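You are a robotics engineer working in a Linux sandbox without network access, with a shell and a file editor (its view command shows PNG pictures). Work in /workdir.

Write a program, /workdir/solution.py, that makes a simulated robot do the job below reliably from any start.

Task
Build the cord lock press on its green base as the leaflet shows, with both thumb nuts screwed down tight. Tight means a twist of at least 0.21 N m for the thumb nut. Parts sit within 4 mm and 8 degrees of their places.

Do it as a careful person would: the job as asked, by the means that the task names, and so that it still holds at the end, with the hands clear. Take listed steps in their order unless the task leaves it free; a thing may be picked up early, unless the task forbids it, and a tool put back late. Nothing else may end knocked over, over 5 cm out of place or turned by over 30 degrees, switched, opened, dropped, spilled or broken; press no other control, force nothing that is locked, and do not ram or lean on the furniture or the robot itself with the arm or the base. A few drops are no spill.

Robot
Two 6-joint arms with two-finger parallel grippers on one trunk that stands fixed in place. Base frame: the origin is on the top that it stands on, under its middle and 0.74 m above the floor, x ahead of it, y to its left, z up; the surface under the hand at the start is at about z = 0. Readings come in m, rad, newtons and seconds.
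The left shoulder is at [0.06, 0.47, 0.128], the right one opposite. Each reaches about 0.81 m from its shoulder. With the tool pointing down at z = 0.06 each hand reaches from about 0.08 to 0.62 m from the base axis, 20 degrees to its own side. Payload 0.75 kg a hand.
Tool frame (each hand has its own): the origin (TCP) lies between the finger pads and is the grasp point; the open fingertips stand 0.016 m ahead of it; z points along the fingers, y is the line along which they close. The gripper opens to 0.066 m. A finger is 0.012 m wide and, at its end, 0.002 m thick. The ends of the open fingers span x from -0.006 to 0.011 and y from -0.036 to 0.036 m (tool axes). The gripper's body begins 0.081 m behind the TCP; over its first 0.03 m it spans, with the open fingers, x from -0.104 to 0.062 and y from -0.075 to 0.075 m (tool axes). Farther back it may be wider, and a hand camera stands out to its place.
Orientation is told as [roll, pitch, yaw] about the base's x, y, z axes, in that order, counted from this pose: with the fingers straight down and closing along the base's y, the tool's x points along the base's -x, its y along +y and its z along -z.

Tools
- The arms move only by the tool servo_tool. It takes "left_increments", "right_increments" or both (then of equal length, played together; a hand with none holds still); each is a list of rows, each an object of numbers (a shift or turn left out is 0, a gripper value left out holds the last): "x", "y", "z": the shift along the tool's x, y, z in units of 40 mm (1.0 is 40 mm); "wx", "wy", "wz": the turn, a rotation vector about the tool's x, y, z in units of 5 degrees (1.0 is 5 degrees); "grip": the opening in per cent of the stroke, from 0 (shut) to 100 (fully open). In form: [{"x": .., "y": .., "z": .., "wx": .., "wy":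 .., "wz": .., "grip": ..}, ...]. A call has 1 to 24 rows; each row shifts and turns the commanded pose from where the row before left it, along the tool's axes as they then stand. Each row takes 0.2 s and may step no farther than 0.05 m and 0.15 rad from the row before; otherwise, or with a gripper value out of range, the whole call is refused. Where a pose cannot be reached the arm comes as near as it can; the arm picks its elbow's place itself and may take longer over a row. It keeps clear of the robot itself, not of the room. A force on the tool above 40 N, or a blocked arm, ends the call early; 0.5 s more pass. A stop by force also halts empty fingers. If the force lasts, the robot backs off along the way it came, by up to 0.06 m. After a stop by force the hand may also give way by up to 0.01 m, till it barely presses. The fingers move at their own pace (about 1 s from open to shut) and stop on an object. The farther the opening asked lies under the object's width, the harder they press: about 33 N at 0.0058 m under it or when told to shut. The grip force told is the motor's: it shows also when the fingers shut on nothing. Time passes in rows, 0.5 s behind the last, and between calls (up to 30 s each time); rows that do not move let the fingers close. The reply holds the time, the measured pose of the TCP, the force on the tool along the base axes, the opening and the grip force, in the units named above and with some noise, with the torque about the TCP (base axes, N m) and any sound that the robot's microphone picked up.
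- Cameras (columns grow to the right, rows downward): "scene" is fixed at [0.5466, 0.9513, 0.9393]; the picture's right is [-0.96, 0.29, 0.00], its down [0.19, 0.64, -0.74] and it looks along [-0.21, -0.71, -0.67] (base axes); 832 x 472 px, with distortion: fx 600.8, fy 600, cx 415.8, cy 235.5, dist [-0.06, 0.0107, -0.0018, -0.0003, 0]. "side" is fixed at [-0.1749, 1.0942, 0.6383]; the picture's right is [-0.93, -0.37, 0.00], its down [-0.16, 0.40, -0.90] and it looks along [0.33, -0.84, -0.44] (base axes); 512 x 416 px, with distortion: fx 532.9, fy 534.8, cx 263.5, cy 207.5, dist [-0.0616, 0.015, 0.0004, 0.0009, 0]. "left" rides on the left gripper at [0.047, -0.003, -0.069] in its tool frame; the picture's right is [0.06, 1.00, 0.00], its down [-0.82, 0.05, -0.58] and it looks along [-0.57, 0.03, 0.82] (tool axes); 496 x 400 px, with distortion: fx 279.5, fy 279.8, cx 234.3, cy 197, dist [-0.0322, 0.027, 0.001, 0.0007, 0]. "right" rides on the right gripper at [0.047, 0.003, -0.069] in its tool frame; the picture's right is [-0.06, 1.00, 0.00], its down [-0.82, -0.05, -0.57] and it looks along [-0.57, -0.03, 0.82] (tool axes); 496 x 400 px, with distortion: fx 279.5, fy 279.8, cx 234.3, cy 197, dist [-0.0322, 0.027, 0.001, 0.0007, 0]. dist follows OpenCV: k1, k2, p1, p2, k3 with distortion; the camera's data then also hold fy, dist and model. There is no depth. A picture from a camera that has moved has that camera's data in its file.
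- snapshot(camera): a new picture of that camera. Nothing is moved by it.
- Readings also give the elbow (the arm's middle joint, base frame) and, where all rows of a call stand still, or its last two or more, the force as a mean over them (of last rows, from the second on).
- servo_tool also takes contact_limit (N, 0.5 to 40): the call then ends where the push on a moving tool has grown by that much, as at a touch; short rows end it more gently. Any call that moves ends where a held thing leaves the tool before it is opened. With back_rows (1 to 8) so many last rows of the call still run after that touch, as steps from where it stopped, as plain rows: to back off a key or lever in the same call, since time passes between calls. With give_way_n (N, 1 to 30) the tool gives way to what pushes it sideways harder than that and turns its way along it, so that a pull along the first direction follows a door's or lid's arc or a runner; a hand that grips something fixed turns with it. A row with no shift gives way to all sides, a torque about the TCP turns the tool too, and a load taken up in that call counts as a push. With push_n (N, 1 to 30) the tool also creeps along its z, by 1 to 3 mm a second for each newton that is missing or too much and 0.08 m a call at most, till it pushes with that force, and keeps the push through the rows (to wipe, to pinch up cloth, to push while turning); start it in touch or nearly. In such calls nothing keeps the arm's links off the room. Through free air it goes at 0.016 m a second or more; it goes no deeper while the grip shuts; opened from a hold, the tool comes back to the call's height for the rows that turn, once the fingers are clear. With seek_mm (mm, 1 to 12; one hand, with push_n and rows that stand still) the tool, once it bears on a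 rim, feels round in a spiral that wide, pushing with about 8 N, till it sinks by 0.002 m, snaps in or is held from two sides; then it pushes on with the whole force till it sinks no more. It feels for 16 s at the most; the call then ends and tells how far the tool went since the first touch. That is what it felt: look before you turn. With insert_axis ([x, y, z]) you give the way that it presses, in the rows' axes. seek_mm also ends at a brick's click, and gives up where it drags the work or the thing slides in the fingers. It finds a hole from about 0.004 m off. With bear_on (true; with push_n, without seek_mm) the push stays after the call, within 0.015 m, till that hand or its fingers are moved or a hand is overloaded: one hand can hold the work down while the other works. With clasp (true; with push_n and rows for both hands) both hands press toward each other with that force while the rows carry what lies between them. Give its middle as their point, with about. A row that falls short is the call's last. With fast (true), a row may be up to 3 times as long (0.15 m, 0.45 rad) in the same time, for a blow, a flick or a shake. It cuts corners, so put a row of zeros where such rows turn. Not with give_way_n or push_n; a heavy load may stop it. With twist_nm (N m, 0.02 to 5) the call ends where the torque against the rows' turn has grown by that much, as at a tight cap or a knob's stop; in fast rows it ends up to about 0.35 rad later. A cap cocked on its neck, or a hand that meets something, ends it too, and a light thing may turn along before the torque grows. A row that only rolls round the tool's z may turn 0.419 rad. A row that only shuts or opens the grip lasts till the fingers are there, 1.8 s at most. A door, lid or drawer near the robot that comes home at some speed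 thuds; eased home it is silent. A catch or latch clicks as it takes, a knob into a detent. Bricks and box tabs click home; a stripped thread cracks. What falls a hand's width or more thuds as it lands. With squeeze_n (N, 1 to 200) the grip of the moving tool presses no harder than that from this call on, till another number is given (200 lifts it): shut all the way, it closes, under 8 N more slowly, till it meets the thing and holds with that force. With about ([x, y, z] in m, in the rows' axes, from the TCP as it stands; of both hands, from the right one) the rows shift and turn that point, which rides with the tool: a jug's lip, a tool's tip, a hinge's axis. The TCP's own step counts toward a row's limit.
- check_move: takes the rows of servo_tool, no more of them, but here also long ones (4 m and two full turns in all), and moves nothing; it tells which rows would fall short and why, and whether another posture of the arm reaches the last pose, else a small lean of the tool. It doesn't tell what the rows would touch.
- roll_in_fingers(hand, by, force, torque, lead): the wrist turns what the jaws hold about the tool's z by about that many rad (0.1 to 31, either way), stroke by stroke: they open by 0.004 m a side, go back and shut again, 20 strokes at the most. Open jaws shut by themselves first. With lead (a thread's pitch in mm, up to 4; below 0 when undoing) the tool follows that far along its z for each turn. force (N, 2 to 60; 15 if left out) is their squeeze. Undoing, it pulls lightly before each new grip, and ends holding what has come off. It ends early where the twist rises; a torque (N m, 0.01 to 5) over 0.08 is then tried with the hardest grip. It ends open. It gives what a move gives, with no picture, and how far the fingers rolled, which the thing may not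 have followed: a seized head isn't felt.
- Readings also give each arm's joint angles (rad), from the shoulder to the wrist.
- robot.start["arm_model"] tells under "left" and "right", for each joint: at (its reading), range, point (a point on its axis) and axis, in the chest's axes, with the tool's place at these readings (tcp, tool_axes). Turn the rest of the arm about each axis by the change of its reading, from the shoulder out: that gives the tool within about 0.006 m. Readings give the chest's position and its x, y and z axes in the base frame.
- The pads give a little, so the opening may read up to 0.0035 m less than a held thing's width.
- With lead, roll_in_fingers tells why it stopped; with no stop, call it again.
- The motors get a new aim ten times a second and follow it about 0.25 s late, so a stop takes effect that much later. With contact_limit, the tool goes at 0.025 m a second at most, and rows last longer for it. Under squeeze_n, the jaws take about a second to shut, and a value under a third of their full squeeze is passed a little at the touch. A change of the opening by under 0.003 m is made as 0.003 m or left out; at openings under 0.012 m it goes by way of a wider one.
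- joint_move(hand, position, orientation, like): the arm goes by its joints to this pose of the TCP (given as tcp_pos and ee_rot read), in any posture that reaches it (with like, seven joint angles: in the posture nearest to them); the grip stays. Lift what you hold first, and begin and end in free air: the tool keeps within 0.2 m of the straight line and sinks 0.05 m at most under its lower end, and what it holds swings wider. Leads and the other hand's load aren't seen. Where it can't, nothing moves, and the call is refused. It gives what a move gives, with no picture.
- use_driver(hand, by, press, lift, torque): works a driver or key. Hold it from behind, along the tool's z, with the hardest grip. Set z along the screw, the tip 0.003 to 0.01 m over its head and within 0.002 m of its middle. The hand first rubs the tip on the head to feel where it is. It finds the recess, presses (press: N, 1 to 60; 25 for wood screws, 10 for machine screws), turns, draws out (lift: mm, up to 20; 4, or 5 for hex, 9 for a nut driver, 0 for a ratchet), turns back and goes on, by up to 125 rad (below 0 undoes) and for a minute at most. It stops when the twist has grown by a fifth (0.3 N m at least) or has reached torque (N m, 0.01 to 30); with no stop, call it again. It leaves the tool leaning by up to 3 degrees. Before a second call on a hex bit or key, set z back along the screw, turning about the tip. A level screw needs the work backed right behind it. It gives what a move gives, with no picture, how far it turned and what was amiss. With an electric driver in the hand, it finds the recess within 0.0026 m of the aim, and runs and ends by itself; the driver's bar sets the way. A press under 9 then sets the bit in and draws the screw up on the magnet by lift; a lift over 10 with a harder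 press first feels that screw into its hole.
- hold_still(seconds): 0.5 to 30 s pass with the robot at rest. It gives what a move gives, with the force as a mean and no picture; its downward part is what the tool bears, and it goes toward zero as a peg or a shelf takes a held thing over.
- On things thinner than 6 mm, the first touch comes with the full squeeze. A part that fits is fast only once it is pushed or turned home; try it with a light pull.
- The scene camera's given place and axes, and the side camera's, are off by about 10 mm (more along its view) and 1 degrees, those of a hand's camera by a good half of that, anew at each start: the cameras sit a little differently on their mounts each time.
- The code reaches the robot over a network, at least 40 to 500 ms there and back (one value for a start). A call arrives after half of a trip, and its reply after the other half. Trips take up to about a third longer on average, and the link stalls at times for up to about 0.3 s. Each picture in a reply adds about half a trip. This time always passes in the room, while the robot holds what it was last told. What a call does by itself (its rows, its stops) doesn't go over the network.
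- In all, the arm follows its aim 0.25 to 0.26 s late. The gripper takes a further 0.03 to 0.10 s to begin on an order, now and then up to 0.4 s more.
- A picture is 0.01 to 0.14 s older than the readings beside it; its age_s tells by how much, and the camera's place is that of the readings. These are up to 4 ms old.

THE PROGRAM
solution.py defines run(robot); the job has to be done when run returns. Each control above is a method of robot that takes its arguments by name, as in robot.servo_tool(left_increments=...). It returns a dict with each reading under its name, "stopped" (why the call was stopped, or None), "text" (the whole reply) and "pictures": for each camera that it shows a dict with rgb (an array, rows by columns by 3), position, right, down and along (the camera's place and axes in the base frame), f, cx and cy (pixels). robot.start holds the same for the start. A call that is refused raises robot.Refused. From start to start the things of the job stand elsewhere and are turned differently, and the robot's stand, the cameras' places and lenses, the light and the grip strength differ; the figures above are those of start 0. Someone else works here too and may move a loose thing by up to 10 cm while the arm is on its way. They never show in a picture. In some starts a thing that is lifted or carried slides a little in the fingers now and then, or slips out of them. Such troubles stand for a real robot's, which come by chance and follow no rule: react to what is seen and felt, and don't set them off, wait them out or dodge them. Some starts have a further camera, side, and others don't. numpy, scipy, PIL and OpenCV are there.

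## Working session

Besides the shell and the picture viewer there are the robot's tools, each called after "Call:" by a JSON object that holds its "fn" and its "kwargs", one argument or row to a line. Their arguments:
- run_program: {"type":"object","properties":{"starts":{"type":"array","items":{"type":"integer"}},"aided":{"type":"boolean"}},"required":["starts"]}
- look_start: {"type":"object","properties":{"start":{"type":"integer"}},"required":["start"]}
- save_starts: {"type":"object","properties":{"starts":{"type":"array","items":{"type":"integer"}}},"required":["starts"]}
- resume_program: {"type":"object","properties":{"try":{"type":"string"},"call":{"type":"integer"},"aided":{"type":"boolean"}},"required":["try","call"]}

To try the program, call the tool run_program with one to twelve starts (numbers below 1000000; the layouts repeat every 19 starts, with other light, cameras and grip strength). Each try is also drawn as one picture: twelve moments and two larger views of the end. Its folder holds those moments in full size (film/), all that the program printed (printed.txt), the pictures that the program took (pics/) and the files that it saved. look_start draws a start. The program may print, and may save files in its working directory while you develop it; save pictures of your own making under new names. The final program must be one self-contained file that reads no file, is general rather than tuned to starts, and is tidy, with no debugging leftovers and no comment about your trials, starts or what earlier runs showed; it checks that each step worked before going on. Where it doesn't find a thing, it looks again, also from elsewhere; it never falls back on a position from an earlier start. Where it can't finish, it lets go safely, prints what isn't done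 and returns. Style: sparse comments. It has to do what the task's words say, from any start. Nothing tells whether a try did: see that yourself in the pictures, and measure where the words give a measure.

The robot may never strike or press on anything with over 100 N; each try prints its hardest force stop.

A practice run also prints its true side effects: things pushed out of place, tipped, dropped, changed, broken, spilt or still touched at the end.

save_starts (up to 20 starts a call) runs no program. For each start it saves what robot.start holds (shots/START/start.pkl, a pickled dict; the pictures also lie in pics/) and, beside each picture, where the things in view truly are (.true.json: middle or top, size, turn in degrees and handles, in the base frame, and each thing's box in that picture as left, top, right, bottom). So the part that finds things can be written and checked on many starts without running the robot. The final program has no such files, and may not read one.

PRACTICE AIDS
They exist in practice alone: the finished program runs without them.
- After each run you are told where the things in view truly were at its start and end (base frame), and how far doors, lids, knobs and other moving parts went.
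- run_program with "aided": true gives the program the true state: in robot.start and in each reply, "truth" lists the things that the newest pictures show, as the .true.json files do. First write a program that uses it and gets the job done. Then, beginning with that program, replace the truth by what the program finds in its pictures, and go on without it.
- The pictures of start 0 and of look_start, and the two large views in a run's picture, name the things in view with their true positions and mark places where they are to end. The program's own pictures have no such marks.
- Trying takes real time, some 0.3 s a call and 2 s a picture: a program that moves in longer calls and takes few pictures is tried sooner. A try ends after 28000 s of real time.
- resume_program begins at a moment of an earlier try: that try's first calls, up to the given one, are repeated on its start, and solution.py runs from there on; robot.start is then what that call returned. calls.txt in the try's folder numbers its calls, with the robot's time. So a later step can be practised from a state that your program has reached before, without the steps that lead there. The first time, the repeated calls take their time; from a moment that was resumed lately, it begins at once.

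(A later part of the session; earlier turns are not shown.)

```bash
cd /workdir; cat src/a_geom.py src/b_vision.py
```

```text
"""Builds the cord lock press, measuring every grasp and fit with the hand cameras."""
from dataclasses import dataclass
from functools import cached_property

import cv2
import numpy as np
from scipy.spatial.transform import Rotation

MM = 1e-3
DEG = np.pi / 180
DOWN = np.diag([-1.0, 1.0, -1.0])
SIDES = {'left': -1, 'right': 1}


class Trouble(Exception):
    """A step did not work and may be tried again."""


def best(options):
    return max(options, key=lambda option: option[0], default=(-1.0,))


# ---------------------------------------------------------------- poses

def rot(*vector):
    return cv2.Rodrigues(np.array(vector, float))[0]


def pose(position=(0, 0, 0), axes=np.eye(3)):
    T = np.eye(4)
    T[:3, :3], T[:3, 3] = axes, position
    return T


def flat(x, y, yaw=0.0, z=0.0):
    return pose((x, y, z), rot(0, 0, yaw))


def up(height):
    return pose((0, 0, height))


def inv(T):
    return pose(-T[:3, :3].T @ T[:3, 3], T[:3, :3].T)


def apply(T, points):
    return np.asarray(points) @ T[:3, :3].T + T[:3, 3]


def step(change):
    return pose(change[:3], rot(*change[3:]))


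def gap(A, B):
    D = inv(A) @ B
    return np.r_[D[:3, 3], Rotation.from_matrix(D[:3, :3]).as_rotvec()]


def adjoint(T):
    R = T[:3, :3]
    return np.block([[R, np.cross(T[:3, 3], R.T).T], [np.zeros((3, 3)), R]])


def norm(v):
    return np.linalg.norm(v, axis=-1)


def unit(v):
    return v / np.maximum(norm(v), 1e-12)[..., None]


def square_up(columns):
    u, _, v = np.linalg.svd(np.array(columns, float).T)
    return u @ v


def heading(T):
    return np.arctan2(T[1, 0], T[0, 0])


def tool_pose(position, yaw, tilt=0.0):
    """Tool whose camera looks along yaw, with the fingers swung forward by tilt."""
    return pose(position, rot(0, 0, yaw) @ rot(0, -tilt, 0) @ DOWN)


# ---------------------------------------------------------------- kinematics

UPPER_ARM = np.array([0.05955, 0, 0.3])
FOREARM, WRIST_TO_TCP = 0.3, 0.1997
JOINT_LOW = np.array([-2.9, -1.7, 0.42, -2.9, 0.25, -2.9])
JOINT_HIGH = np.array([2.9, 1.12, 2.9, 2.9, 2.08, 2.9])


def shoulder(side):
    return np.array([0.06, -0.47 * SIDES[side], 0.128])


def forward(side, q):
    s = SIDES[side]
    return (pose(shoulder(side), rot(0, 0, s * q[0]) @ rot(0, q[1], 0))
            @ pose(UPPER_ARM, rot(0, q[2], 0))
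            @ pose((0, 0, FOREARM), rot(0, 0, s * q[3]) @ rot(0, q[4], 0) @ rot(0, 0, s * q[5]))
            @ up(WRIST_TO_TCP))


def inverse(side, T):
    """Joint angles for a tool pose; beyond reach, those of the stretched arm."""
    s, upper = SIDES[side], norm(UPPER_ARM)
    w = T[:3, 3] - WRIST_TO_TCP * T[:3, 2] - shoulder(side)
    waist, crook = np.arctan2(w[1], w[0]), np.arctan2(UPPER_ARM[0], UPPER_ARM[2])
    bend = np.arccos(np.clip((w @ w - upper ** 2 - FOREARM ** 2) / (2 * upper * FOREARM), -1, 1))
    lift = (np.arctan2(np.hypot(w[0], w[1]), w[2]) - crook
            - np.arctan2(FOREARM * np.sin(bend), upper + FOREARM * np.cos(bend)))
    M = (rot(0, 0, waist) @ rot(0, lift + bend + crook, 0)).T @ T[:3, :3]
    return np.array([s * waist, lift, bend + crook, s * np.arctan2(M[1, 2], M[0, 2]),
                     np.arccos(np.clip(M[2, 2], -1, 1)), s * np.arctan2(M[2, 1], -M[2, 0])])


def joint_room(q):
    return min((q - JOINT_LOW).min(), (JOINT_HIGH - q).min())


def jacobian(side, q):
    T = forward(side, q)
    return np.array([gap(T, forward(side, q + d)) for d in np.eye(6) * 1e-5]).T / 1e-5


# ---------------------------------------------------------------- the things

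@dataclass(frozen=True)
class Solid:
    form: str
    x: float
    rx: float
    ry: float
    low: float
    high: float


def box(length, width, low, high):
    return Solid('box', 0.0, length * MM / 2, width * MM / 2, low * MM, high * MM)


def rods(places, radius, low, high, form='rod'):
    return [Solid(form, x * MM, radius * MM, radius * MM, low * MM, high * MM) for x in places]


def holes(places, radius, low, high):
    return rods(places, radius, low, high, 'hole')


@dataclass(frozen=True, eq=False)
class Kind:
    """The first solid of a shape is the body that has the colour and is gripped."""
    name: str
    colour: str
    count: int
    shape: list

    @property
    def body(self):
        return self.shape[0]

    @property
    def round(self):
        return self.body.form == 'rod'

    @property
    def solids(self):
        return [s for s in self.shape if s.form != 'hole']

    @property
    def height(self):
        return max(s.high for s in self.shape)

    @property
    def size(self):
        return np.hypot(self.body.rx, self.height)


POSTS, POCKETS = (-72, 72), (-36, 0, 36)
BASE = Kind('base', 'green', 1, [box(190, 80, 0, 22), *rods(POSTS, 6, 22, 120.5),
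                                 *rods(POSTS, 4, 120.5, 133.5), *holes(POCKETS, 14.25, 14, 22)])
NEST = Kind('nest', '', 3, [*rods([0], 12.9, 0, 26), *holes([0], 9.6, 3, 26)])
COLLAR = Kind('collar', 'black', 2, [*rods([0], 12, 0, 20), *holes([0], 6.8, 0, 20)])
SPRING = Kind('spring', 'red', 2, rods([0], 10.8, 0, 44))
PLATE = Kind('plate', '', 1, [box(180, 34, 1, 10.8), *holes(POSTS, 7.25, 1, 10.8),
                              *holes(POCKETS, 6.1, 1, 10.8)])
PUNCH = Kind('punch', 'brass', 3, [*rods([0], 8.9, 28, 38), *rods([0], 4.45, 0, 28)])
BAR = Kind('bar', 'brown', 1, [box(180, 34, 0, 14), *holes(POSTS, 6.65, 0, 14)])
NUT = Kind('nut', 'brass', 2, [*rods([0], 13.6, 3.8, 14), *rods([0], 7.9, 0, 3.8), *holes([0], 4.4, 0, 14)])
HOLDER = Kind('holder', 'tan', 1, [box(140, 32, 0, 24)])
DRAWING = Kind('drawing on the leaflet', 'green', 1, [box(157, 66, -0.1, 0)])
DRAWING_POSE = pose((0, 0, 46 * MM), rot(63 * DEG, 0, 0))
PARTS = (BAR, PLATE, SPRING, NEST, COLLAR, PUNCH, NUT)
REVERSIBLE = (COLLAR, SPRING)
UPRIGHT, LYING, INVERTED = range(3)


def resting(kind, rest):
    """The pose of a part that rests on the table in one of the three ways."""
    if rest == UPRIGHT:
        return np.eye(4)
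    lean = np.pi if rest == INVERTED else (81 if kind is PUNCH else 90) * DEG
    lowest = min(z * np.cos(lean) - s.rx * np.sin(lean) for s in kind.solids for z in (s.low, s.high))
    return pose((-kind.height / 2 * np.sin(lean), 0, -lowest), rot(0, lean, 0))


def rest_of(T):
    return int(T[2, 2] < 0.7) + int(T[2, 2] < -0.7)


def middle_of(kind, T):
    return apply(T, (0, 0, kind.height / 2))


def outline(shape, eye):
    """Points along the edges of a shape, with the piece of edge that each stands for."""
    points, pieces = [], []

    def line(a, b, n):
        a, b = np.array(a), np.array(b)
        points.append(a + (b - a) * (np.arange(n)[:, None] + 0.5) / n)
        pieces.append(np.tile((b - a) / n, (n, 1)))

    for s in shape:
        if s.form == 'box':
            corners = [(s.rx, s.ry), (-s.rx, s.ry), (-s.rx, -s.ry), (s.rx, -s.ry)]
            for i, (a, b) in enumerate(zip(corners, corners[1:] + corners[:1])):
                line((*a, s.low), (*a, s.high), 3)
                for z in (s.low, s.high):
                    line((*a, z), (*b, z), 12 if i % 2 else 36)
            continue
        n = 32 if s.rx > 8 * MM else 20
        angle = (np.arange(n) + 0.5) * 2 * np.pi / n
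        cos, sin = s.rx * np.cos(angle), s.rx * np.sin(angle)
        for z in (s.low, s.high):
            points.append(np.c_[s.x + cos, sin, np.full(n, z)])
            pieces.append(np.c_[-sin, cos, np.zeros(n)] * 2 * np.pi / n)
        if s.form == 'rod':
            dx, dy = eye[0] - s.x, eye[1]
            half = np.arccos(s.rx / max(np.hypot(dx, dy), 1.01 * s.rx))
            for a in np.arctan2(dy, dx) + np.array([-half, half]):
                rim = (s.x + s.rx * np.cos(a), s.rx * np.sin(a))
                line((*rim, s.low), (*rim, s.high), int(4 + (s.high - s.low) / (5 * MM)))
    return np.vstack(points), np.vstack(pieces)


def hidden(shape, eye, points, skin=0.2 * MM):
    """Which points the shape, thinner by skin, hides from the eye."""
    ray = eye - points
    ray = np.where(np.abs(ray) < 1e-9, 1e-9, ray)

    def slab(axis, low, high):
        a, b = (low - points[:, axis]) / ray[:, axis], (high - points[:, axis]) / ray[:, axis]
        return np.minimum(a, b), np.maximum(a, b)

    def tube(x, radius):
        o, d = points[:, :2] - (x, 0), ray[:, :2]
        a, b = (d * d).sum(1), (o * d).sum(1)
        square = b * b - a * ((o * o).sum(1) - radius ** 2)
        root = np.sqrt(np.maximum(square, 0))
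        return np.where(square > 0, (-b - root) / a, 9), np.where(square > 0, (root - b) / a, -9)

    def span(s, by):
        if s.form == 'box':
            parts = [slab(0, by - s.rx, s.rx - by), slab(1, by - s.ry, s.ry - by)]
        else:
            parts = [tube(s.x, s.rx - by)]
        enter, leave = zip(*parts, slab(2, s.low + by, s.high - by))
        return np.maximum(np.max(enter, 0), 0), np.minimum(np.min(leave, 0), 1)

    bores = [span(s, -abs(skin)) for s in shape if s.form == 'hole']
    result = np.zeros(len(points), bool)
    for s in shape:
        if s.form != 'hole':
            enter, leave = span(s, skin)
            hit = leave > enter
            for a, b in bores:
                hit &= (a > enter) | (b < leave)
            result |= hit
    return result


# ---------------------------------------------------------------- pictures

FINGER_HULLS = MM * np.array([
    [(-6, 0, 17), (6, 0, 17), (6, 3, 17), (26, 0, -47), (24, 22, -45), (-12, 0, -30),
     (-12, 20, -50), (20, 0, -60)],
    [(x, y, z) for x, z in ((24, -45), (31, -54), (20, -62), (-5, -55)) for y in (0, 45)]])


def nominal_mount(side):
    s = SIDES[side]
    return pose((0.047, 0.0028 * s, -0.0688), square_up(
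        [(-0.06 * s, 0.9982, 0), (-0.8168, -0.049 * s, -0.5748), (-0.5738, -0.0344 * s, 0.8183)]))


def sample(image, uv):
    grid = uv.astype(np.float32).reshape(len(uv), -1, 2)
    values = cv2.remap(image, grid[..., 0], grid[..., 1], cv2.INTER_LINEAR,
                       borderMode=cv2.BORDER_REPLICATE)
    return values.reshape(uv.shape[:-1] + image.shape[2:])


def blur(image, sigma):
    return cv2.GaussianBlur(image.astype(np.float32), (0, 0), sigma)


def disc(diameter):
    return cv2.getStructuringElement(cv2.MORPH_ELLIPSE, (int(diameter) | 1,) * 2)


class View:
    """A hand camera's picture and what can be read from it."""

    def __init__(self, side, picture, joints, opening):
        self.side, self.joints, self.opening, self.rgb = side, joints, opening, picture['rgb']
        self.size = np.array(self.rgb.shape[1::-1])
        self.focal = np.array([picture['f'], picture.get('fy', picture['f'])])
        self.centre = np.array([picture['cx'], picture['cy']])
        self.dist = picture.get('dist', np.zeros(5))
        self.camera = forward(side, joints) @ nominal_mount(side)
        self.free = np.ones(self.rgb.shape[:2], np.float32)
        self.masks = {}

    def pixels(self, points):
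        xy = np.clip(points[..., :2] / np.maximum(points[..., 2:], 1e-4), -1.6, 1.6)
        x, y, r = xy[..., 0], xy[..., 1], (xy ** 2).sum(-1)
        k1, k2, p1, p2, k3 = self.dist
        g = 1 + r * (k1 + r * (k2 + r * k3))
        bent = np.stack([x * g + 2 * p1 * x * y + p2 * (r + 2 * x * x),
                         y * g + 2 * p2 * x * y + p1 * (r + 2 * y * y)], -1)
        return bent * self.focal + self.centre

    def motion(self, T, points):
        """Pixels of points that ride on pose T, and how a small change of T moves them."""
        seen = apply(T, points)
        uv = self.pixels(seen)
        shift = np.stack([self.pixels(seen + 1e-5 * axis) - uv for axis in T[:3, :3].T], -1) / 1e-5
        return uv, np.concatenate([shift, np.cross(points[:, None], shift)], -1)

    def block_fingers(self, mount):
        self.free[:] = 1
        for sign in (-1, 1):
            for hull in FINGER_HULLS:
                p = apply(inv(mount), (hull + (0, self.opening / 2, 0)) * (1, sign, 1))
                uv = p[:, :2] / np.maximum(p[:, 2:], 3 * MM) * self.focal + self.centre
                cv2.fillConvexPoly(self.free, cv2.convexHull(uv.astype(np.int32)), 0)
        self.free[[0, -1]] = self.free[:, [0, -1]] = 0
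        self.free = cv2.erode(self.free, np.ones((5, 5), np.uint8))

    @cached_property
    def linear(self):
        return (self.rgb.astype(np.float32) / 255) ** 2.2

    @cached_property
    def tones(self):
        """Redness, yellowness and lightness as log ratios to the table's grey."""
        log = np.log(blur(self.rgb, 0.8) + 4)
        tones = np.stack([log[..., 0] - log[..., 1], log[..., 1] - log[..., 2], log.mean(2)])
        grey = (np.abs(tones[0] - 0.05) < 0.2) & (np.abs(tones[1] - 0.03) < 0.2) & (tones[2] > 4.1)
        return tones - np.median(tones[:, grey] if grey.any() else tones[:, 0], 1)[:, None, None]

    def mask(self, colour):
        if colour not in self.masks:
            red, yellow, light = self.tones
            self.masks[colour] = blur({
                'green': (red < -0.15) & (yellow > 0.05),
                'red': (red > 0.5) & (yellow < 0.25),
                'brass': (yellow > 0.42 - 0.5 * np.clip(light, 0, 0.4)) & (red > -0.12)
                & (red < 0.35 + 0.35 * yellow),
                'brown': (red > 0.25) & (red < 0.7) & (yellow > 0.1) & (yellow < 0.5),
                'tan': (red > 0.1) & (red < 0.4) & (yellow > 0.2) & (yellow < 0.6),
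                'black': (light < -0.8) & (np.abs(red) < 0.3) & (np.abs(yellow) < 0.3),
            }[colour], 0.8)
        return self.masks[colour]

    @cached_property
    def edges(self):
        """The products of the picture's gradients: uu, uv and vv."""
        smooth = np.log(blur(self.rgb, 1.0) + 30)
        du, dv = (cv2.Sobel(smooth, cv2.CV_32F, *order, scale=1 / 8) for order in ((1, 0), (0, 1)))
        tensor = blur(np.stack([(du * du).sum(2), (du * dv).sum(2), (dv * dv).sum(2)], -1), 0.7)
        return tensor / (tensor[..., :1] + tensor[..., 2:] + 0.035 ** 2)


def search(image, uv, normals, reach):
    """Offset along each normal to the likeliest edge, and its strength in grey levels."""
    along = np.arange(-reach - 1.5, reach + 1.6, 0.5)
    across = normals[:, None, ::-1] * (-1, 1) * np.array([-1.2, 0, 1.2])[:, None]
    profile = sample(image, uv[:, None, None] + along[:, None, None] * normals[:, None, None]
                     + across[:, None]).mean(2)
    slope = norm(profile[:, 3:-1] + profile[:, 4:] - profile[:, 1:-3] - profile[:, :-4])
    slope *= 39 / (profile.mean((1, 2))[:, None] + 1e-3) ** 0.55
    along, middle = along[3:-3], slope[:, 1:-1]
    peaks = (middle >= slope[:, :-2]) & (middle > slope[:, 2:])
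    merit = peaks * np.sqrt(middle) * np.exp(-(along / reach) ** 2)
    rows, best = np.arange(len(uv)), merit.argmax(1)
    a, b, c = (slope[rows, best + i] for i in range(3))
    offset = along[best] + np.clip(0.25 * (a - c) / np.minimum(a - 2 * b + c, -1e-6), -0.5, 0.5)
    return offset, b * peaks.any(1)


@dataclass
class Match:
    """A correction to a pose, what the picture tells about it, and how well things agree."""
    change: np.ndarray
    information: np.ndarray
    edge_score: float
    colour_score: float
    length: float

    @property
    def support(self):
        return self.length * (3 * self.edge_score - 2)


class Fit:
    """Fits a kind's model to one view, from pose T in the camera frame with covariance cov."""

    def __init__(self, view, kind, T, cov, blockers=()):
        self.view, self.kind, self.T, self.cov, self.blockers = view, kind, T, cov, blockers

    def clear(self, T, points):
        seen = apply(T, points)
        ok = (seen[:, 2] > 0.02) & (sample(self.view.free, self.view.pixels(seen)) > 0.9)
        for kind, B in self.blockers:
            back = inv(B)
            ok &= ~hidden(kind.shape, back[:3, 3], apply(back, seen), -0.5 * MM)
        return ok

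    def contour(self, T):
        """Visible edge points with their normals in the picture and the pixels they span."""
        eye = inv(T)[:3, 3]
        points, pieces = outline(self.kind.shape, eye)
        if self.kind is SPRING:
            side = unit(np.cross(pieces, points - eye)) * MM
            a, b = (hidden(self.kind.shape, eye, eye + 3 * (points + s - eye), 0) for s in (side, -side))
            ok = a != b
        else:
            ok = ~hidden(self.kind.shape, eye, points)
        ok &= self.clear(T, points)
        points, pieces = points[ok], pieces[ok]
        run = (self.view.pixels(apply(T, points + 0.01 * pieces)) - self.view.pixels(apply(T, points))) * 100
        return points, unit(run)[:, ::-1] * (-1, 1), norm(run)

    def halo(self, T):
        """Points within and around the body's silhouette, weighted to tell its colour from the rest."""
        body = self.kind.body
        points = outline([body], inv(T)[:3, 3])[0]
        uv = self.view.pixels(apply(T, points)).astype(np.float32)
        loop = cv2.convexHull(uv, returnPoints=False)[:, 0]
        loop = np.r_[loop, loop[0]]
        way = np.r_[0, np.cumsum(norm(np.diff(uv[loop], axis=0)))]
        rim = np.stack([np.interp(np.linspace(0, way[-1], 32, endpoint=False), way, c)
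                        for c in points[loop].T], 1)
        middle = np.array([0, 0, (body.low + body.high) / 2])
        scales = np.repeat([0.6, 0.87, 1.15, 1.45], len(rim))
        points = middle + scales[:, None] * (np.tile(rim, (4, 1)) - middle)
        ok = self.clear(T, points)
        inside, outside = ok & (scales < 1), ok & (scales > 1)
        weights = inside / max(inside.sum(), 8) - outside / max(outside.sum(), 8)
        return points[ok], weights[ok]

    def colours(self, T):
        """The colour's mask; for a spring, with the gaps between its coils filled."""
        mask = self.view.mask(self.kind.colour)
        if self.kind is not SPRING:
            return mask
        size = np.clip(9 * MM * self.view.focal[0] / max(T[2, 3], 0.05), 3, 31)
        return blur(cv2.morphologyEx((mask > 0.35).astype(np.uint8), cv2.MORPH_CLOSE, disc(size)), 1.0)

    def coarse(self, points, normals, spans):
        """Draws poses from the prior and narrows down on those that suit edges and colour."""
        thin = slice(None, None, len(points) // 90 + 1)
        uv, moves = self.view.motion(self.T, points[thin])
        nu, nv = normals[thin].T
        edge_weights = np.c_[nu * nu, 2 * nu * nv, nv * nv] * (spans[thin] / spans[thin].sum())[:, None]
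        if self.kind.colour:
            halo, halo_weights = self.halo(self.T)
            mask = self.colours(self.T)
        root = np.linalg.cholesky(self.cov + 1e-12 * np.eye(6))
        mean, spread = np.zeros(6), np.eye(6)
        noise = np.random.default_rng(0).normal(size=(1500, 6))
        for _ in range(4):
            draws = mean + noise @ spread.T
            changes = draws @ root.T
            score = -0.012 * (draws ** 2).sum(1)
            if self.kind is not SPRING:
                at = uv + np.tensordot(changes, moves, (1, 2))
                score += (sample(self.view.edges, at) * sample(self.view.free, at)[..., None]
                          * edge_weights).sum((1, 2))
            if self.kind.colour and len(halo):
                halo_uv, halo_moves = self.view.motion(self.T, halo)
                at = halo_uv + np.tensordot(changes, halo_moves, (1, 2))
                score += (sample(mask, at) - 0.5) * sample(self.view.free, at) @ halo_weights
            best = draws[np.argsort(-score)[:30]]
            mean, apart = best[:3].mean(0), best - best[0]
            spread = np.linalg.cholesky(0.6 * apart.T @ apart / len(best) + 1e-4 * np.eye(6))
        return root @ best[0]

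    def run(self):
        view, change = self.view, np.zeros(6)
        points, normals, spans = self.contour(self.T)
        if len(points) < 8 or spans.sum() < 20:
            return None
        moves = view.motion(self.T, points)[1]
        if np.einsum('nij,jk,nik->n', moves, self.cov, moves).mean() > 1.3 ** 2:
            change = self.coarse(points, normals, spans)
        mask = self.colours(self.T) if self.kind.colour else None
        image = mask[..., None] if self.kind is SPRING else view.linear
        for reach in (3.5, 2.5, 2.0):
            T = self.T @ step(change)
            points, normals, spans = self.contour(T)
            if len(points) < 8:
                return None
            uv, moves = view.motion(T, points)
            offsets, strength = search(image, uv, normals, reach)
            slopes = np.einsum('ni,nij->nj', normals, moves)
            shares = np.minimum(spans / 5, 1)
            trust = shares * np.clip(strength / 8 - 0.25, 0, 1) * min(1, 50 / shares.sum())
            sigma = (0.3 if self.kind is not SPRING else 0.6) * reach
            wanted = offsets + slopes @ change
            for _ in range(3):
                misses = wanted - slopes @ change
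                weighted = slopes.T * trust / (sigma ** 2 + misses ** 2)
                information = weighted @ slopes
                change = self.cov @ np.linalg.solve(np.eye(6) + information @ self.cov, weighted @ wanted)
        agrees = (np.abs(wanted - slopes @ change) < 1.7 * sigma) & (strength > 3.5)
        colour_score = 1.0
        if self.kind.colour:
            halo, halo_weights = self.halo(T)
            colour_score -= halo_weights[halo_weights > 0].sum()
            if len(halo):
                colour_score += sample(mask, view.pixels(apply(T, halo))) @ halo_weights
        return Match(change, information, agrees @ spans / spans.sum(), colour_score, spans.sum())


def finger_lines(opening):
    """Points and directions along the fingers' edges, in the tool frame."""
    lines = MM * np.array([[(-3.2, 0, 14.5), (-10.6, 0, -29.5)], [(-1.8, 0, 16.5), (2.6, 0, 16.5)],
                           [(8.3, 1.4, 14.5), (17.4, 19.6, -29.5)]]) + (0, opening / 2 + 0.7 * MM, 0)
    points, runs = [], []
    for sign in (-1, 1):
        for (a, b), n in zip(lines * (1, sign, 1), (24, 6, 24)):
            points.append(a + (b - a) * np.linspace(0, 1, n)[:, None])
            runs.append(np.tile(unit(b - a), (n, 1)))
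    return np.vstack(points), np.vstack(runs)


def finger_corners(views):
    """The fingers' foremost corners: what stays dark in most pictures taken wide open."""
    light = np.percentile([view.tones[2] for view in views], 65, axis=0)
    dark = cv2.morphologyEx((light < -0.5).astype(np.uint8), cv2.MORPH_OPEN, np.ones((3, 3), np.uint8))
    _, labels, stats, _ = cv2.connectedComponentsWithStats(dark)
    uv = np.argwhere((dark > 0) & (stats[labels, cv2.CC_STAT_AREA] > 3000))[:, ::-1]
    halves = [uv[sign * (uv[:, 0] - views[0].centre[0]) > 0] for sign in (-1, 1)]
    return np.array([half[np.argmin(sign * half[:, 0] + 1.5 * half[:, 1])]
                     for sign, half in zip((-1, 1), halves)])


def fit_fingers(views, mount):
    """The camera's place on its hand, from where its pictures show the fingers."""
    prior = np.diag(np.array([4 * MM, 4 * MM, 8 * MM, 0.008, 0.008, 0.008]) ** -2.0)
    wide = [view for view in views if view.opening > 0.06]
    corners, change = finger_corners(wide), np.zeros(6)
    tips = np.array([(7 * MM, sign * (wide[0].opening / 2 + MM), 16.5 * MM) for sign in (-1, 1)])
    for _ in range(4):
        T = inv(mount @ step(change))
        uv, moves = wide[0].motion(T, tips)
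        slopes = -moves.reshape(4, 6) @ adjoint(inv(T))
        change = np.linalg.solve(prior + slopes.T @ slopes, slopes.T @ ((corners - uv).ravel() + slopes @ change))
    for reach in (12, 8, 5, 3, 2, 2):
        slopes, wanted = [], []
        T = inv(mount @ step(change))
        for view in views:
            points, runs = finger_lines(view.opening)
            uv, moves = view.motion(T, points)
            normals = unit(view.pixels(apply(T, points + runs * 1e-4)) - uv)[:, ::-1] * (-1, 1)
            offsets, strength = search(view.linear, uv, normals, reach)
            ok = (strength > 12) & (uv > 5).all(1) & (uv < view.size - 5).all(1)
            slopes.append(-np.einsum('ni,nij->nj', normals, moves)[ok] @ adjoint(inv(T)))
            wanted.append(offsets[ok] + slopes[-1] @ change)
        slopes, wanted = np.vstack(slopes), np.concatenate(wanted)
        for _ in range(4):
            weighted = slopes.T * 0.1 / ((reach / 4) ** 2 + (wanted - slopes @ change) ** 2)
            change = np.linalg.solve(prior + weighted @ slopes, weighted @ wanted)
    debug('fingers', len(wanted), np.percentile(np.abs(wanted - slopes @ change), [50, 90]))
    return mount @ step(change)
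```

```bash
cd /workdir; cat src/c_map.py src/d_find.py
```

```text
# ---------------------------------------------------------------- what is known of the room

def spread(*sigmas):
    return np.diag(np.square(sigmas))


def level_cov(kind, T, shift, rise=0.15 * MM):
    """Doubt about a thing that can only slide and turn on what it rests on, in its own frame."""
    turn = 0 if kind.round and rest_of(T) != LYING else shift / kind.size
    A = adjoint(inv(T) @ pose(middle_of(kind, T)))
    return A @ spread(shift, shift, rise, 1e-5, 1e-5, turn + 1e-5) @ A.T


@dataclass(eq=False)
class Thing:
    """local is the pose on the parent: the table (None), another thing or a hand's camera."""
    kind: Kind
    local: np.ndarray
    parent: object = None


class Map:
    """A Kalman filter over the arms' errors and the poses of the things."""
    SLACK = spread(*np.repeat([0.6 * MM, 0.0017], 3))

    def __init__(self):
        self.cov = np.zeros((0, 0))
        self.things = []
        self.offsets = {side: np.zeros(6) for side in SIDES}
        self.mount = {side: nominal_mount(side) for side in SIDES}
        self.slack = {side: np.zeros(6) for side in SIDES}
        self.last_joints = {side: np.zeros(6) for side in SIDES}
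        self.offset_slot = {side: self.grow(self.offset_cov(side)) for side in SIDES}
        at_tips = adjoint(inv(self.mount['left']) @ up(10 * MM))
        mount_cov = at_tips @ spread(0.3 * MM, 0.3 * MM, 0.6 * MM, .01, .005, .004) @ at_tips.T
        self.mount_slot = {side: self.grow(mount_cov) for side in SIDES}
        self.slack_slot = {side: self.grow(self.SLACK) for side in SIDES}

    @staticmethod
    def offset_cov(side):
        """Joint readings may be degrees off, yet leave the fingertips within millimetres."""
        J = jacobian(side, inverse(side, tool_pose((0.3, -0.15 * SIDES[side], 0.2), 0)))[:3]
        return np.linalg.inv(np.linalg.inv(spread(.03, .02, .02, .07, .03, .05)) + J.T @ J / 0.008 ** 2)

    def grow(self, cov):
        n = len(self.cov)
        self.cov = np.pad(self.cov, (0, 6))
        self.cov[n:, n:] = cov
        return slice(n, n + 6)

    def slot(self, thing):
        start = len(self.cov) - 6 * (len(self.things) - self.things.index(thing))
        return slice(start, start + 6)

    def add(self, kind, T, cov):
        self.grow(cov)
        self.things.append(Thing(kind, T))
        return self.things[-1]

    def forget(self, thing):
        slot = self.slot(thing)
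        self.cov = np.delete(np.delete(self.cov, slot, 0), slot, 1)
        self.things.remove(thing)

    def attach(self, thing, parent, local, cov):
        thing.parent, thing.local, slot = parent, local, self.slot(thing)
        self.cov[slot] = self.cov[:, slot] = 0
        self.cov[slot, slot] = cov

    def loosen(self, thing, cov):
        self.cov[self.slot(thing), self.slot(thing)] += cov

    def tool(self, side, joints):
        """The true tool pose at these joint readings."""
        return forward(side, joints + self.offsets[side]) @ step(self.slack[side])

    def joints(self, side, T):
        """The joint readings at which the tool is truly at T."""
        return inverse(side, T @ inv(step(self.slack[side]))) - self.offsets[side]

    def where(self, thing):
        if isinstance(thing.parent, Thing):
            return self.where(thing.parent) @ thing.local
        return thing.local

    def in_view(self, thing, view):
        return thing.local if thing.parent == view.side else inv(view.camera) @ self.where(thing)

    def aim(self, view):
        view.camera = self.tool(view.side, view.joints) @ self.mount[view.side]

    def enter(self, view):
        """Begins work on a picture: the arm's small unmodelled error fades as its posture changes."""
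        side, slot = view.side, self.slack_slot[view.side]
        keep = 0.85 * np.exp(-norm(view.joints - self.last_joints[side]) / 0.6)
        self.last_joints[side] = view.joints
        self.slack[side] = self.slack[side] * keep
        self.cov[slot] *= keep
        self.cov[:, slot] *= keep
        self.cov[slot, slot] += (1 - keep ** 2) * self.SLACK
        view.block_fingers(self.mount[side])
        self.aim(view)

    def sensitivity(self, thing, view):
        """How the errors of the filter's state move a thing in a view."""
        side = view.side
        H = np.zeros((6, len(self.cov)))
        H[:, self.slot(thing)] = np.eye(6)
        if thing.parent == side:
            return H
        if thing.parent is not None:
            H[:, self.slot(thing.parent)] = adjoint(inv(thing.local))
        by_camera = -adjoint(inv(self.in_view(thing, view)))
        by_tool = by_camera @ adjoint(inv(self.mount[side]))
        H[:, self.mount_slot[side]] = by_camera
        H[:, self.slack_slot[side]] = by_tool
        H[:, self.offset_slot[side]] = by_tool @ jacobian(side, view.joints + self.offsets[side])
        return H

    def blockers(self, thing, view):
        """The other things near the line of sight, with their poses in the view."""
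        sight = unit(self.in_view(thing, view)[:3, 3])
        others = [(other.kind, self.in_view(other, view)) for other in self.things
                  if other is not thing and (other.parent not in SIDES or other.parent == view.side)]
        return [(kind, T) for kind, T in others
                if norm(np.cross(T[:3, 3], sight)) < kind.size + thing.kind.size]

    def match(self, thing, view):
        H, T = self.sensitivity(thing, view), self.in_view(thing, view)
        return Fit(view, thing.kind, T, H @ self.cov @ H.T, self.blockers(thing, view)).run()

    def measure(self, thing, view, alone=False):
        """Refines the map, or the thing alone; True if it is seen, False if missing, None if hidden."""
        match = self.match(thing, view)
        if match is None:
            return None
        if match.edge_score < 0.45 or (match.colour_score < 0.3 and thing.parent not in SIDES):
            return False
        H = self.sensitivity(thing, view)
        PH = self.cov @ H.T
        prior = H @ PH
        frozen = np.full(len(PH), float(alone))
        frozen[self.slot(thing)] = 0
        change = (1 - frozen) * (PH @ np.linalg.solve(prior + 1e-14 * np.eye(6), match.change))
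        gain = PH @ np.linalg.solve(np.eye(6) + match.information @ prior, match.information) @ PH.T
        self.cov -= (1 - np.outer(frozen, frozen)) * (gain + gain.T) / 2
        for side in SIDES:
            self.offsets[side] = self.offsets[side] + change[self.offset_slot[side]]
            self.mount[side] = self.mount[side] @ step(change[self.mount_slot[side]])
            self.slack[side] = self.slack[side] + change[self.slack_slot[side]]
        for other in self.things:
            other.local = other.local @ step(change[self.slot(other)])
        if not alone:
            self.aim(view)
        return True


# ---------------------------------------------------------------- finding things

CELL = 1.5 * MM
GRID_ORIGIN, GRID_SHAPE = np.array([-0.03, -0.6]), (496, 768)


def from_above(view, image, level):
    """An image laid out on the plane z = level, and how well the view shows each cell."""
    cells = np.stack(np.mgrid[3.5:GRID_SHAPE[0]:8, 3.5:GRID_SHAPE[1]:8], -1)
    points = np.dstack([GRID_ORIGIN + cells * CELL, np.full(cells.shape[:2], level)])
    seen = apply(inv(view.camera), points)
    steep = np.clip((view.camera[2, 3] - level) / norm(seen) - 0.45, 0, 1)
    coarse = np.dstack([view.pixels(seen), steep / norm(seen) ** 2 * (seen[..., 2] > 0.05)])
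    fine = cv2.resize(coarse.astype(np.float32), GRID_SHAPE[::-1])
    return sample(image, fine[..., :2]), sample(view.free, fine[..., :2]) * fine[..., 2]


def balanced(inside, outside):
    return (inside / inside.sum() - outside / outside.sum()).astype(np.float32)


def kernel_axes(reach, yaw=0.0):
    x, y = np.mgrid[-int(reach / CELL):int(reach / CELL) + 1, -int(reach / CELL):int(reach / CELL) + 1] * CELL
    return x * np.cos(yaw) + y * np.sin(yaw), y * np.cos(yaw) - x * np.sin(yaw)


def evidence(view, kind, fallen):
    """How much each cell looks like a kind (of long kinds: like a piece of it) in one view."""
    body, r = kind.body, np.hypot(*kernel_axes(0.03))
    level = DRAWING_POSE[2, 3] if kind is DRAWING else 0.4 * body.low + 0.6 * body.high
    image, weight = from_above(view, view.mask(kind.colour) if kind.colour else view.tones[2],
                               14 * MM if fallen else level if kind.colour else body.high)

    def contrast(inside, outside):
        return cv2.filter2D(image, -1, balanced(inside, outside))

    if kind.colour and not kind.round:
        return image, weight
    if kind.colour:
        response = contrast(r < 0.85 * body.rx, r > body.rx + 9 * MM)
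    elif fallen:
        small, large = (cv2.morphologyEx(image, cv2.MORPH_OPEN, disc(d / CELL)) for d in (0.012, 0.042))
        response = np.clip((small - np.maximum(large, -0.05)) / 0.3, 0, 1)
    else:
        bore = kind.shape[-1].rx
        response = contrast((r > bore + MM / 2) & (r < bore + 3 * MM), (r > bore / 2) & (r < bore - MM / 2))
        if kind is NEST:
            wall = contrast((r > bore) & (r < body.rx), (r > body.rx + MM) & (r < body.rx + 5 * MM))
            response = np.minimum(response, 2 * wall)
        response = np.clip(response / 0.35, 0, 1)
    return response, cv2.erode(weight, np.ones((13, 13), np.uint8))


def overview(layers):
    return sum(a * w for a, w in layers) / (sum(w for _, w in layers) + 0.5)


def uncovered(things, margin):
    """Which cells lie farther than a margin from the things on the table."""
    bare = np.ones(GRID_SHAPE, np.float32)
    for thing in things:
        if thing.parent is None:
            spine, radius = footprint(thing.kind, thing.local)
            for row, column in ((spine - GRID_ORIGIN) / CELL).astype(int).tolist():
                cv2.circle(bare, (column, row), int((radius + margin) / CELL), 0, -1)
    return bare


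class Scenery:
    """The first pictures of the table without the parts: what looks like a part in them is none."""

    def __init__(self, views, parts):
        self.views, self.bare = views, uncovered(parts, 15 * MM)

    def lure(self, kind, fallen):
        score = overview([evidence(view, kind, fallen) for view in self.views]) * self.bare
        return cv2.dilate(np.maximum(score, 0), np.ones((7, 7), np.uint8))


def hints(views, kind, most, known=(), fallen=False, scenery=None):
    """Poses beside the known things at which a kind may stand, the likeliest first."""
    score = overview([evidence(view, kind, fallen) for view in views])
    if scenery and kind.round:
        score -= scenery.lure(kind, fallen)
    score = blur(score * uncovered(known, 2 * MM), 2.0 if fallen else 0.1)
    yaws, body = np.zeros(GRID_SHAPE), kind.body
    if not kind.round:
        layer, score = score, np.full(GRID_SHAPE, -1.0)
        for yaw in np.arange(-180, 0, 2 if kind is PLATE else 5) * DEG:
            x, y = np.abs(kernel_axes(body.rx + 0.02, yaw))
            if kind is PLATE:
                inside = np.any([np.hypot(x - s.x, y) < 2.5 * MM for s in kind.shape[1:]], 0)
            else:
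                inside = (x < body.rx) & (y < body.ry)
            around = (x < body.rx + 0.015) & (y < body.ry + 0.015) & ~inside
            response = cv2.filter2D(layer, -1, balanced(inside, around))
            yaws[response > score] = yaw
            score = np.maximum(score, response)
    found = []
    for _ in range(most):
        cell = np.unravel_index(score.argmax(), GRID_SHAPE)
        if score[cell] < 0.12:
            break
        T = flat(*(GRID_ORIGIN + np.array(cell) * CELL), yaws[cell])
        found.append(T @ DRAWING_POSE if kind is DRAWING else T)
        cv2.circle(score, (int(cell[1]), int(cell[0])), int((body.ry + 0.01) / CELL), -1, -1)
    return found


def guess_cov(kind, T, shift):
    if kind is DRAWING:
        return level_cov(kind, T, 2 * shift, 2 * MM) + spread(0, 0, 0, 0.01, 0, 0)
    return level_cov(kind, T, shift)


def best_views(views, point, count):
    def shows(view):
        seen = apply(inv(view.camera), [point])
        return seen[0, 2] > 0.03 and sample(view.free, view.pixels(seen))[0] == 1

    return sorted(filter(shows, views), key=lambda v: norm(v.camera[:3, 3] - point - (0, 0, 0.1)))[:count]


def rate(world, views, thing):
    """How well the best placed views agree with the map on a thing, and how much edge that explains."""
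    top = apply(world.where(thing), (0, 0, thing.kind.body.high))
    matches = [m for m in (world.match(thing, view) for view in best_views(views, top, 6)) if m]
    scores = sorted(m.edge_score * min(1, 0.5 + m.colour_score) for m in matches)
    if not scores:
        return 0.0, 0.0
    return np.mean(scores[len(scores) // 3:]), np.mean([m.support for m in matches])


def try_guess(world, views, kind, T, shift):
    """Fits a thing to the views without changing the map; gives its support, rating and pose."""
    thing = world.add(kind, T, guess_cov(kind, T, shift))
    for view in best_views(views, middle_of(kind, T), 5):
        world.measure(thing, view, alone=True)
    score, support = rate(world, views, thing)
    world.forget(thing)
    return support, score, thing.local


def locate_base(world, views, base):
    """Sets the base, with what it carries, where the views show it; false if they do not."""
    before, rated = base.local, []
    for T in [before] + hints(views, BASE, 2):
        T = T if T[:3, 0] @ before[:3, 0] > 0 else T @ flat(0, 0, np.pi)
        world.attach(base, None, T, guess_cov(BASE, T, 8 * MM))
        rated.append((rate(world, views, base)[0], T))
    debug('base', [round(r[0], 2) for r in rated])
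    score, T = best(rated)
    world.attach(base, None, T if score > 0.55 else before, guess_cov(BASE, T, 8 * MM))
    return score > 0.55


def footprint(kind, T):
    """Points along a thing's middle line, and its half width."""
    body = kind.body
    axis, reach = (T[:3, 2], kind.height / 2) if kind.round else (T[:3, 0], body.rx)
    along = np.linspace(-1, 1, 15) * max(reach - body.ry, 0)
    return (middle_of(kind, T) + np.outer(along, axis))[:, :2], body.ry


def overlap(kind, T, other, B):
    (a, ra), (b, rb) = footprint(kind, T), footprint(other, B)
    return norm(a[:, None] - b).min() < 0.65 * (ra + rb)


def best_guess(world, views, kind, place, fallen):
    """The rating and pose of a kind near a place; if it may have fallen, in whichever way it rests."""
    ways = [np.eye(4)]
    if fallen:
        yaws = np.arange(0, 180 if kind in REVERSIBLE else 360, 20) * DEG
        ways += [flat(0, 0, yaw) @ resting(kind, LYING) for yaw in yaws]
        ways += [resting(kind, INVERTED)] * (kind not in REVERSIBLE)
    options = [try_guess(world, views, kind, place @ way, (4 if fallen else 2.5) * MM) for way in ways]
    debug('rated', kind, place, options)
    top = max(score for _, score, _ in options)
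    return best(option for option in options if option[1] > top - 0.15)[1:]


def lacking(world, kind):
    return kind.count - sum(thing.kind is kind for thing in world.things)


def candidates(world, views, scenery):
    """Ratings and poses of what may be the things that the map lacks, the best first."""
    rated = []
    for kind in (kind for kind in PARTS + (HOLDER, DRAWING) if lacking(world, kind)):
        fallen, tried = bool(scenery) and kind.round, []
        places = hints(views, kind, 8, world.things, True, scenery) if fallen else []
        for T in places + hints(views, kind, 2 * kind.count + 2, world.things, False, scenery):
            if all(norm(T[:2, 3] - place) > 8 * MM for place in tried):
                tried.append(T[:2, 3])
                rated.append((*best_guess(world, views, kind, T, fallen), kind))
    return sorted(rated, key=lambda r: -r[0])


def convincing(kind, score):
    return score > (0.5 if kind is SPRING else 0.62)


def find_clutter(world, views):
    """Places where something dark or coloured stands that is none of the known things."""
    layers = []
    for view in views:
        red, yellow, light = view.tones
        odd = (light < -0.7) | (np.abs(red) > 0.2) | (np.abs(yellow) > 0.2)
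        layers.append(from_above(view, odd.astype(np.float32), 12 * MM))
    cells = np.argwhere(blur(overview(layers), 1.5)[::4, ::4] > 0.7) * 4
    places = GRID_ORIGIN + cells * CELL
    for thing in world.things:
        spine, radius = footprint(thing.kind, thing.local)
        places = places[norm(places[:, None] - spine).min(1) > 1.4 * radius + 6 * MM]
    return places
```

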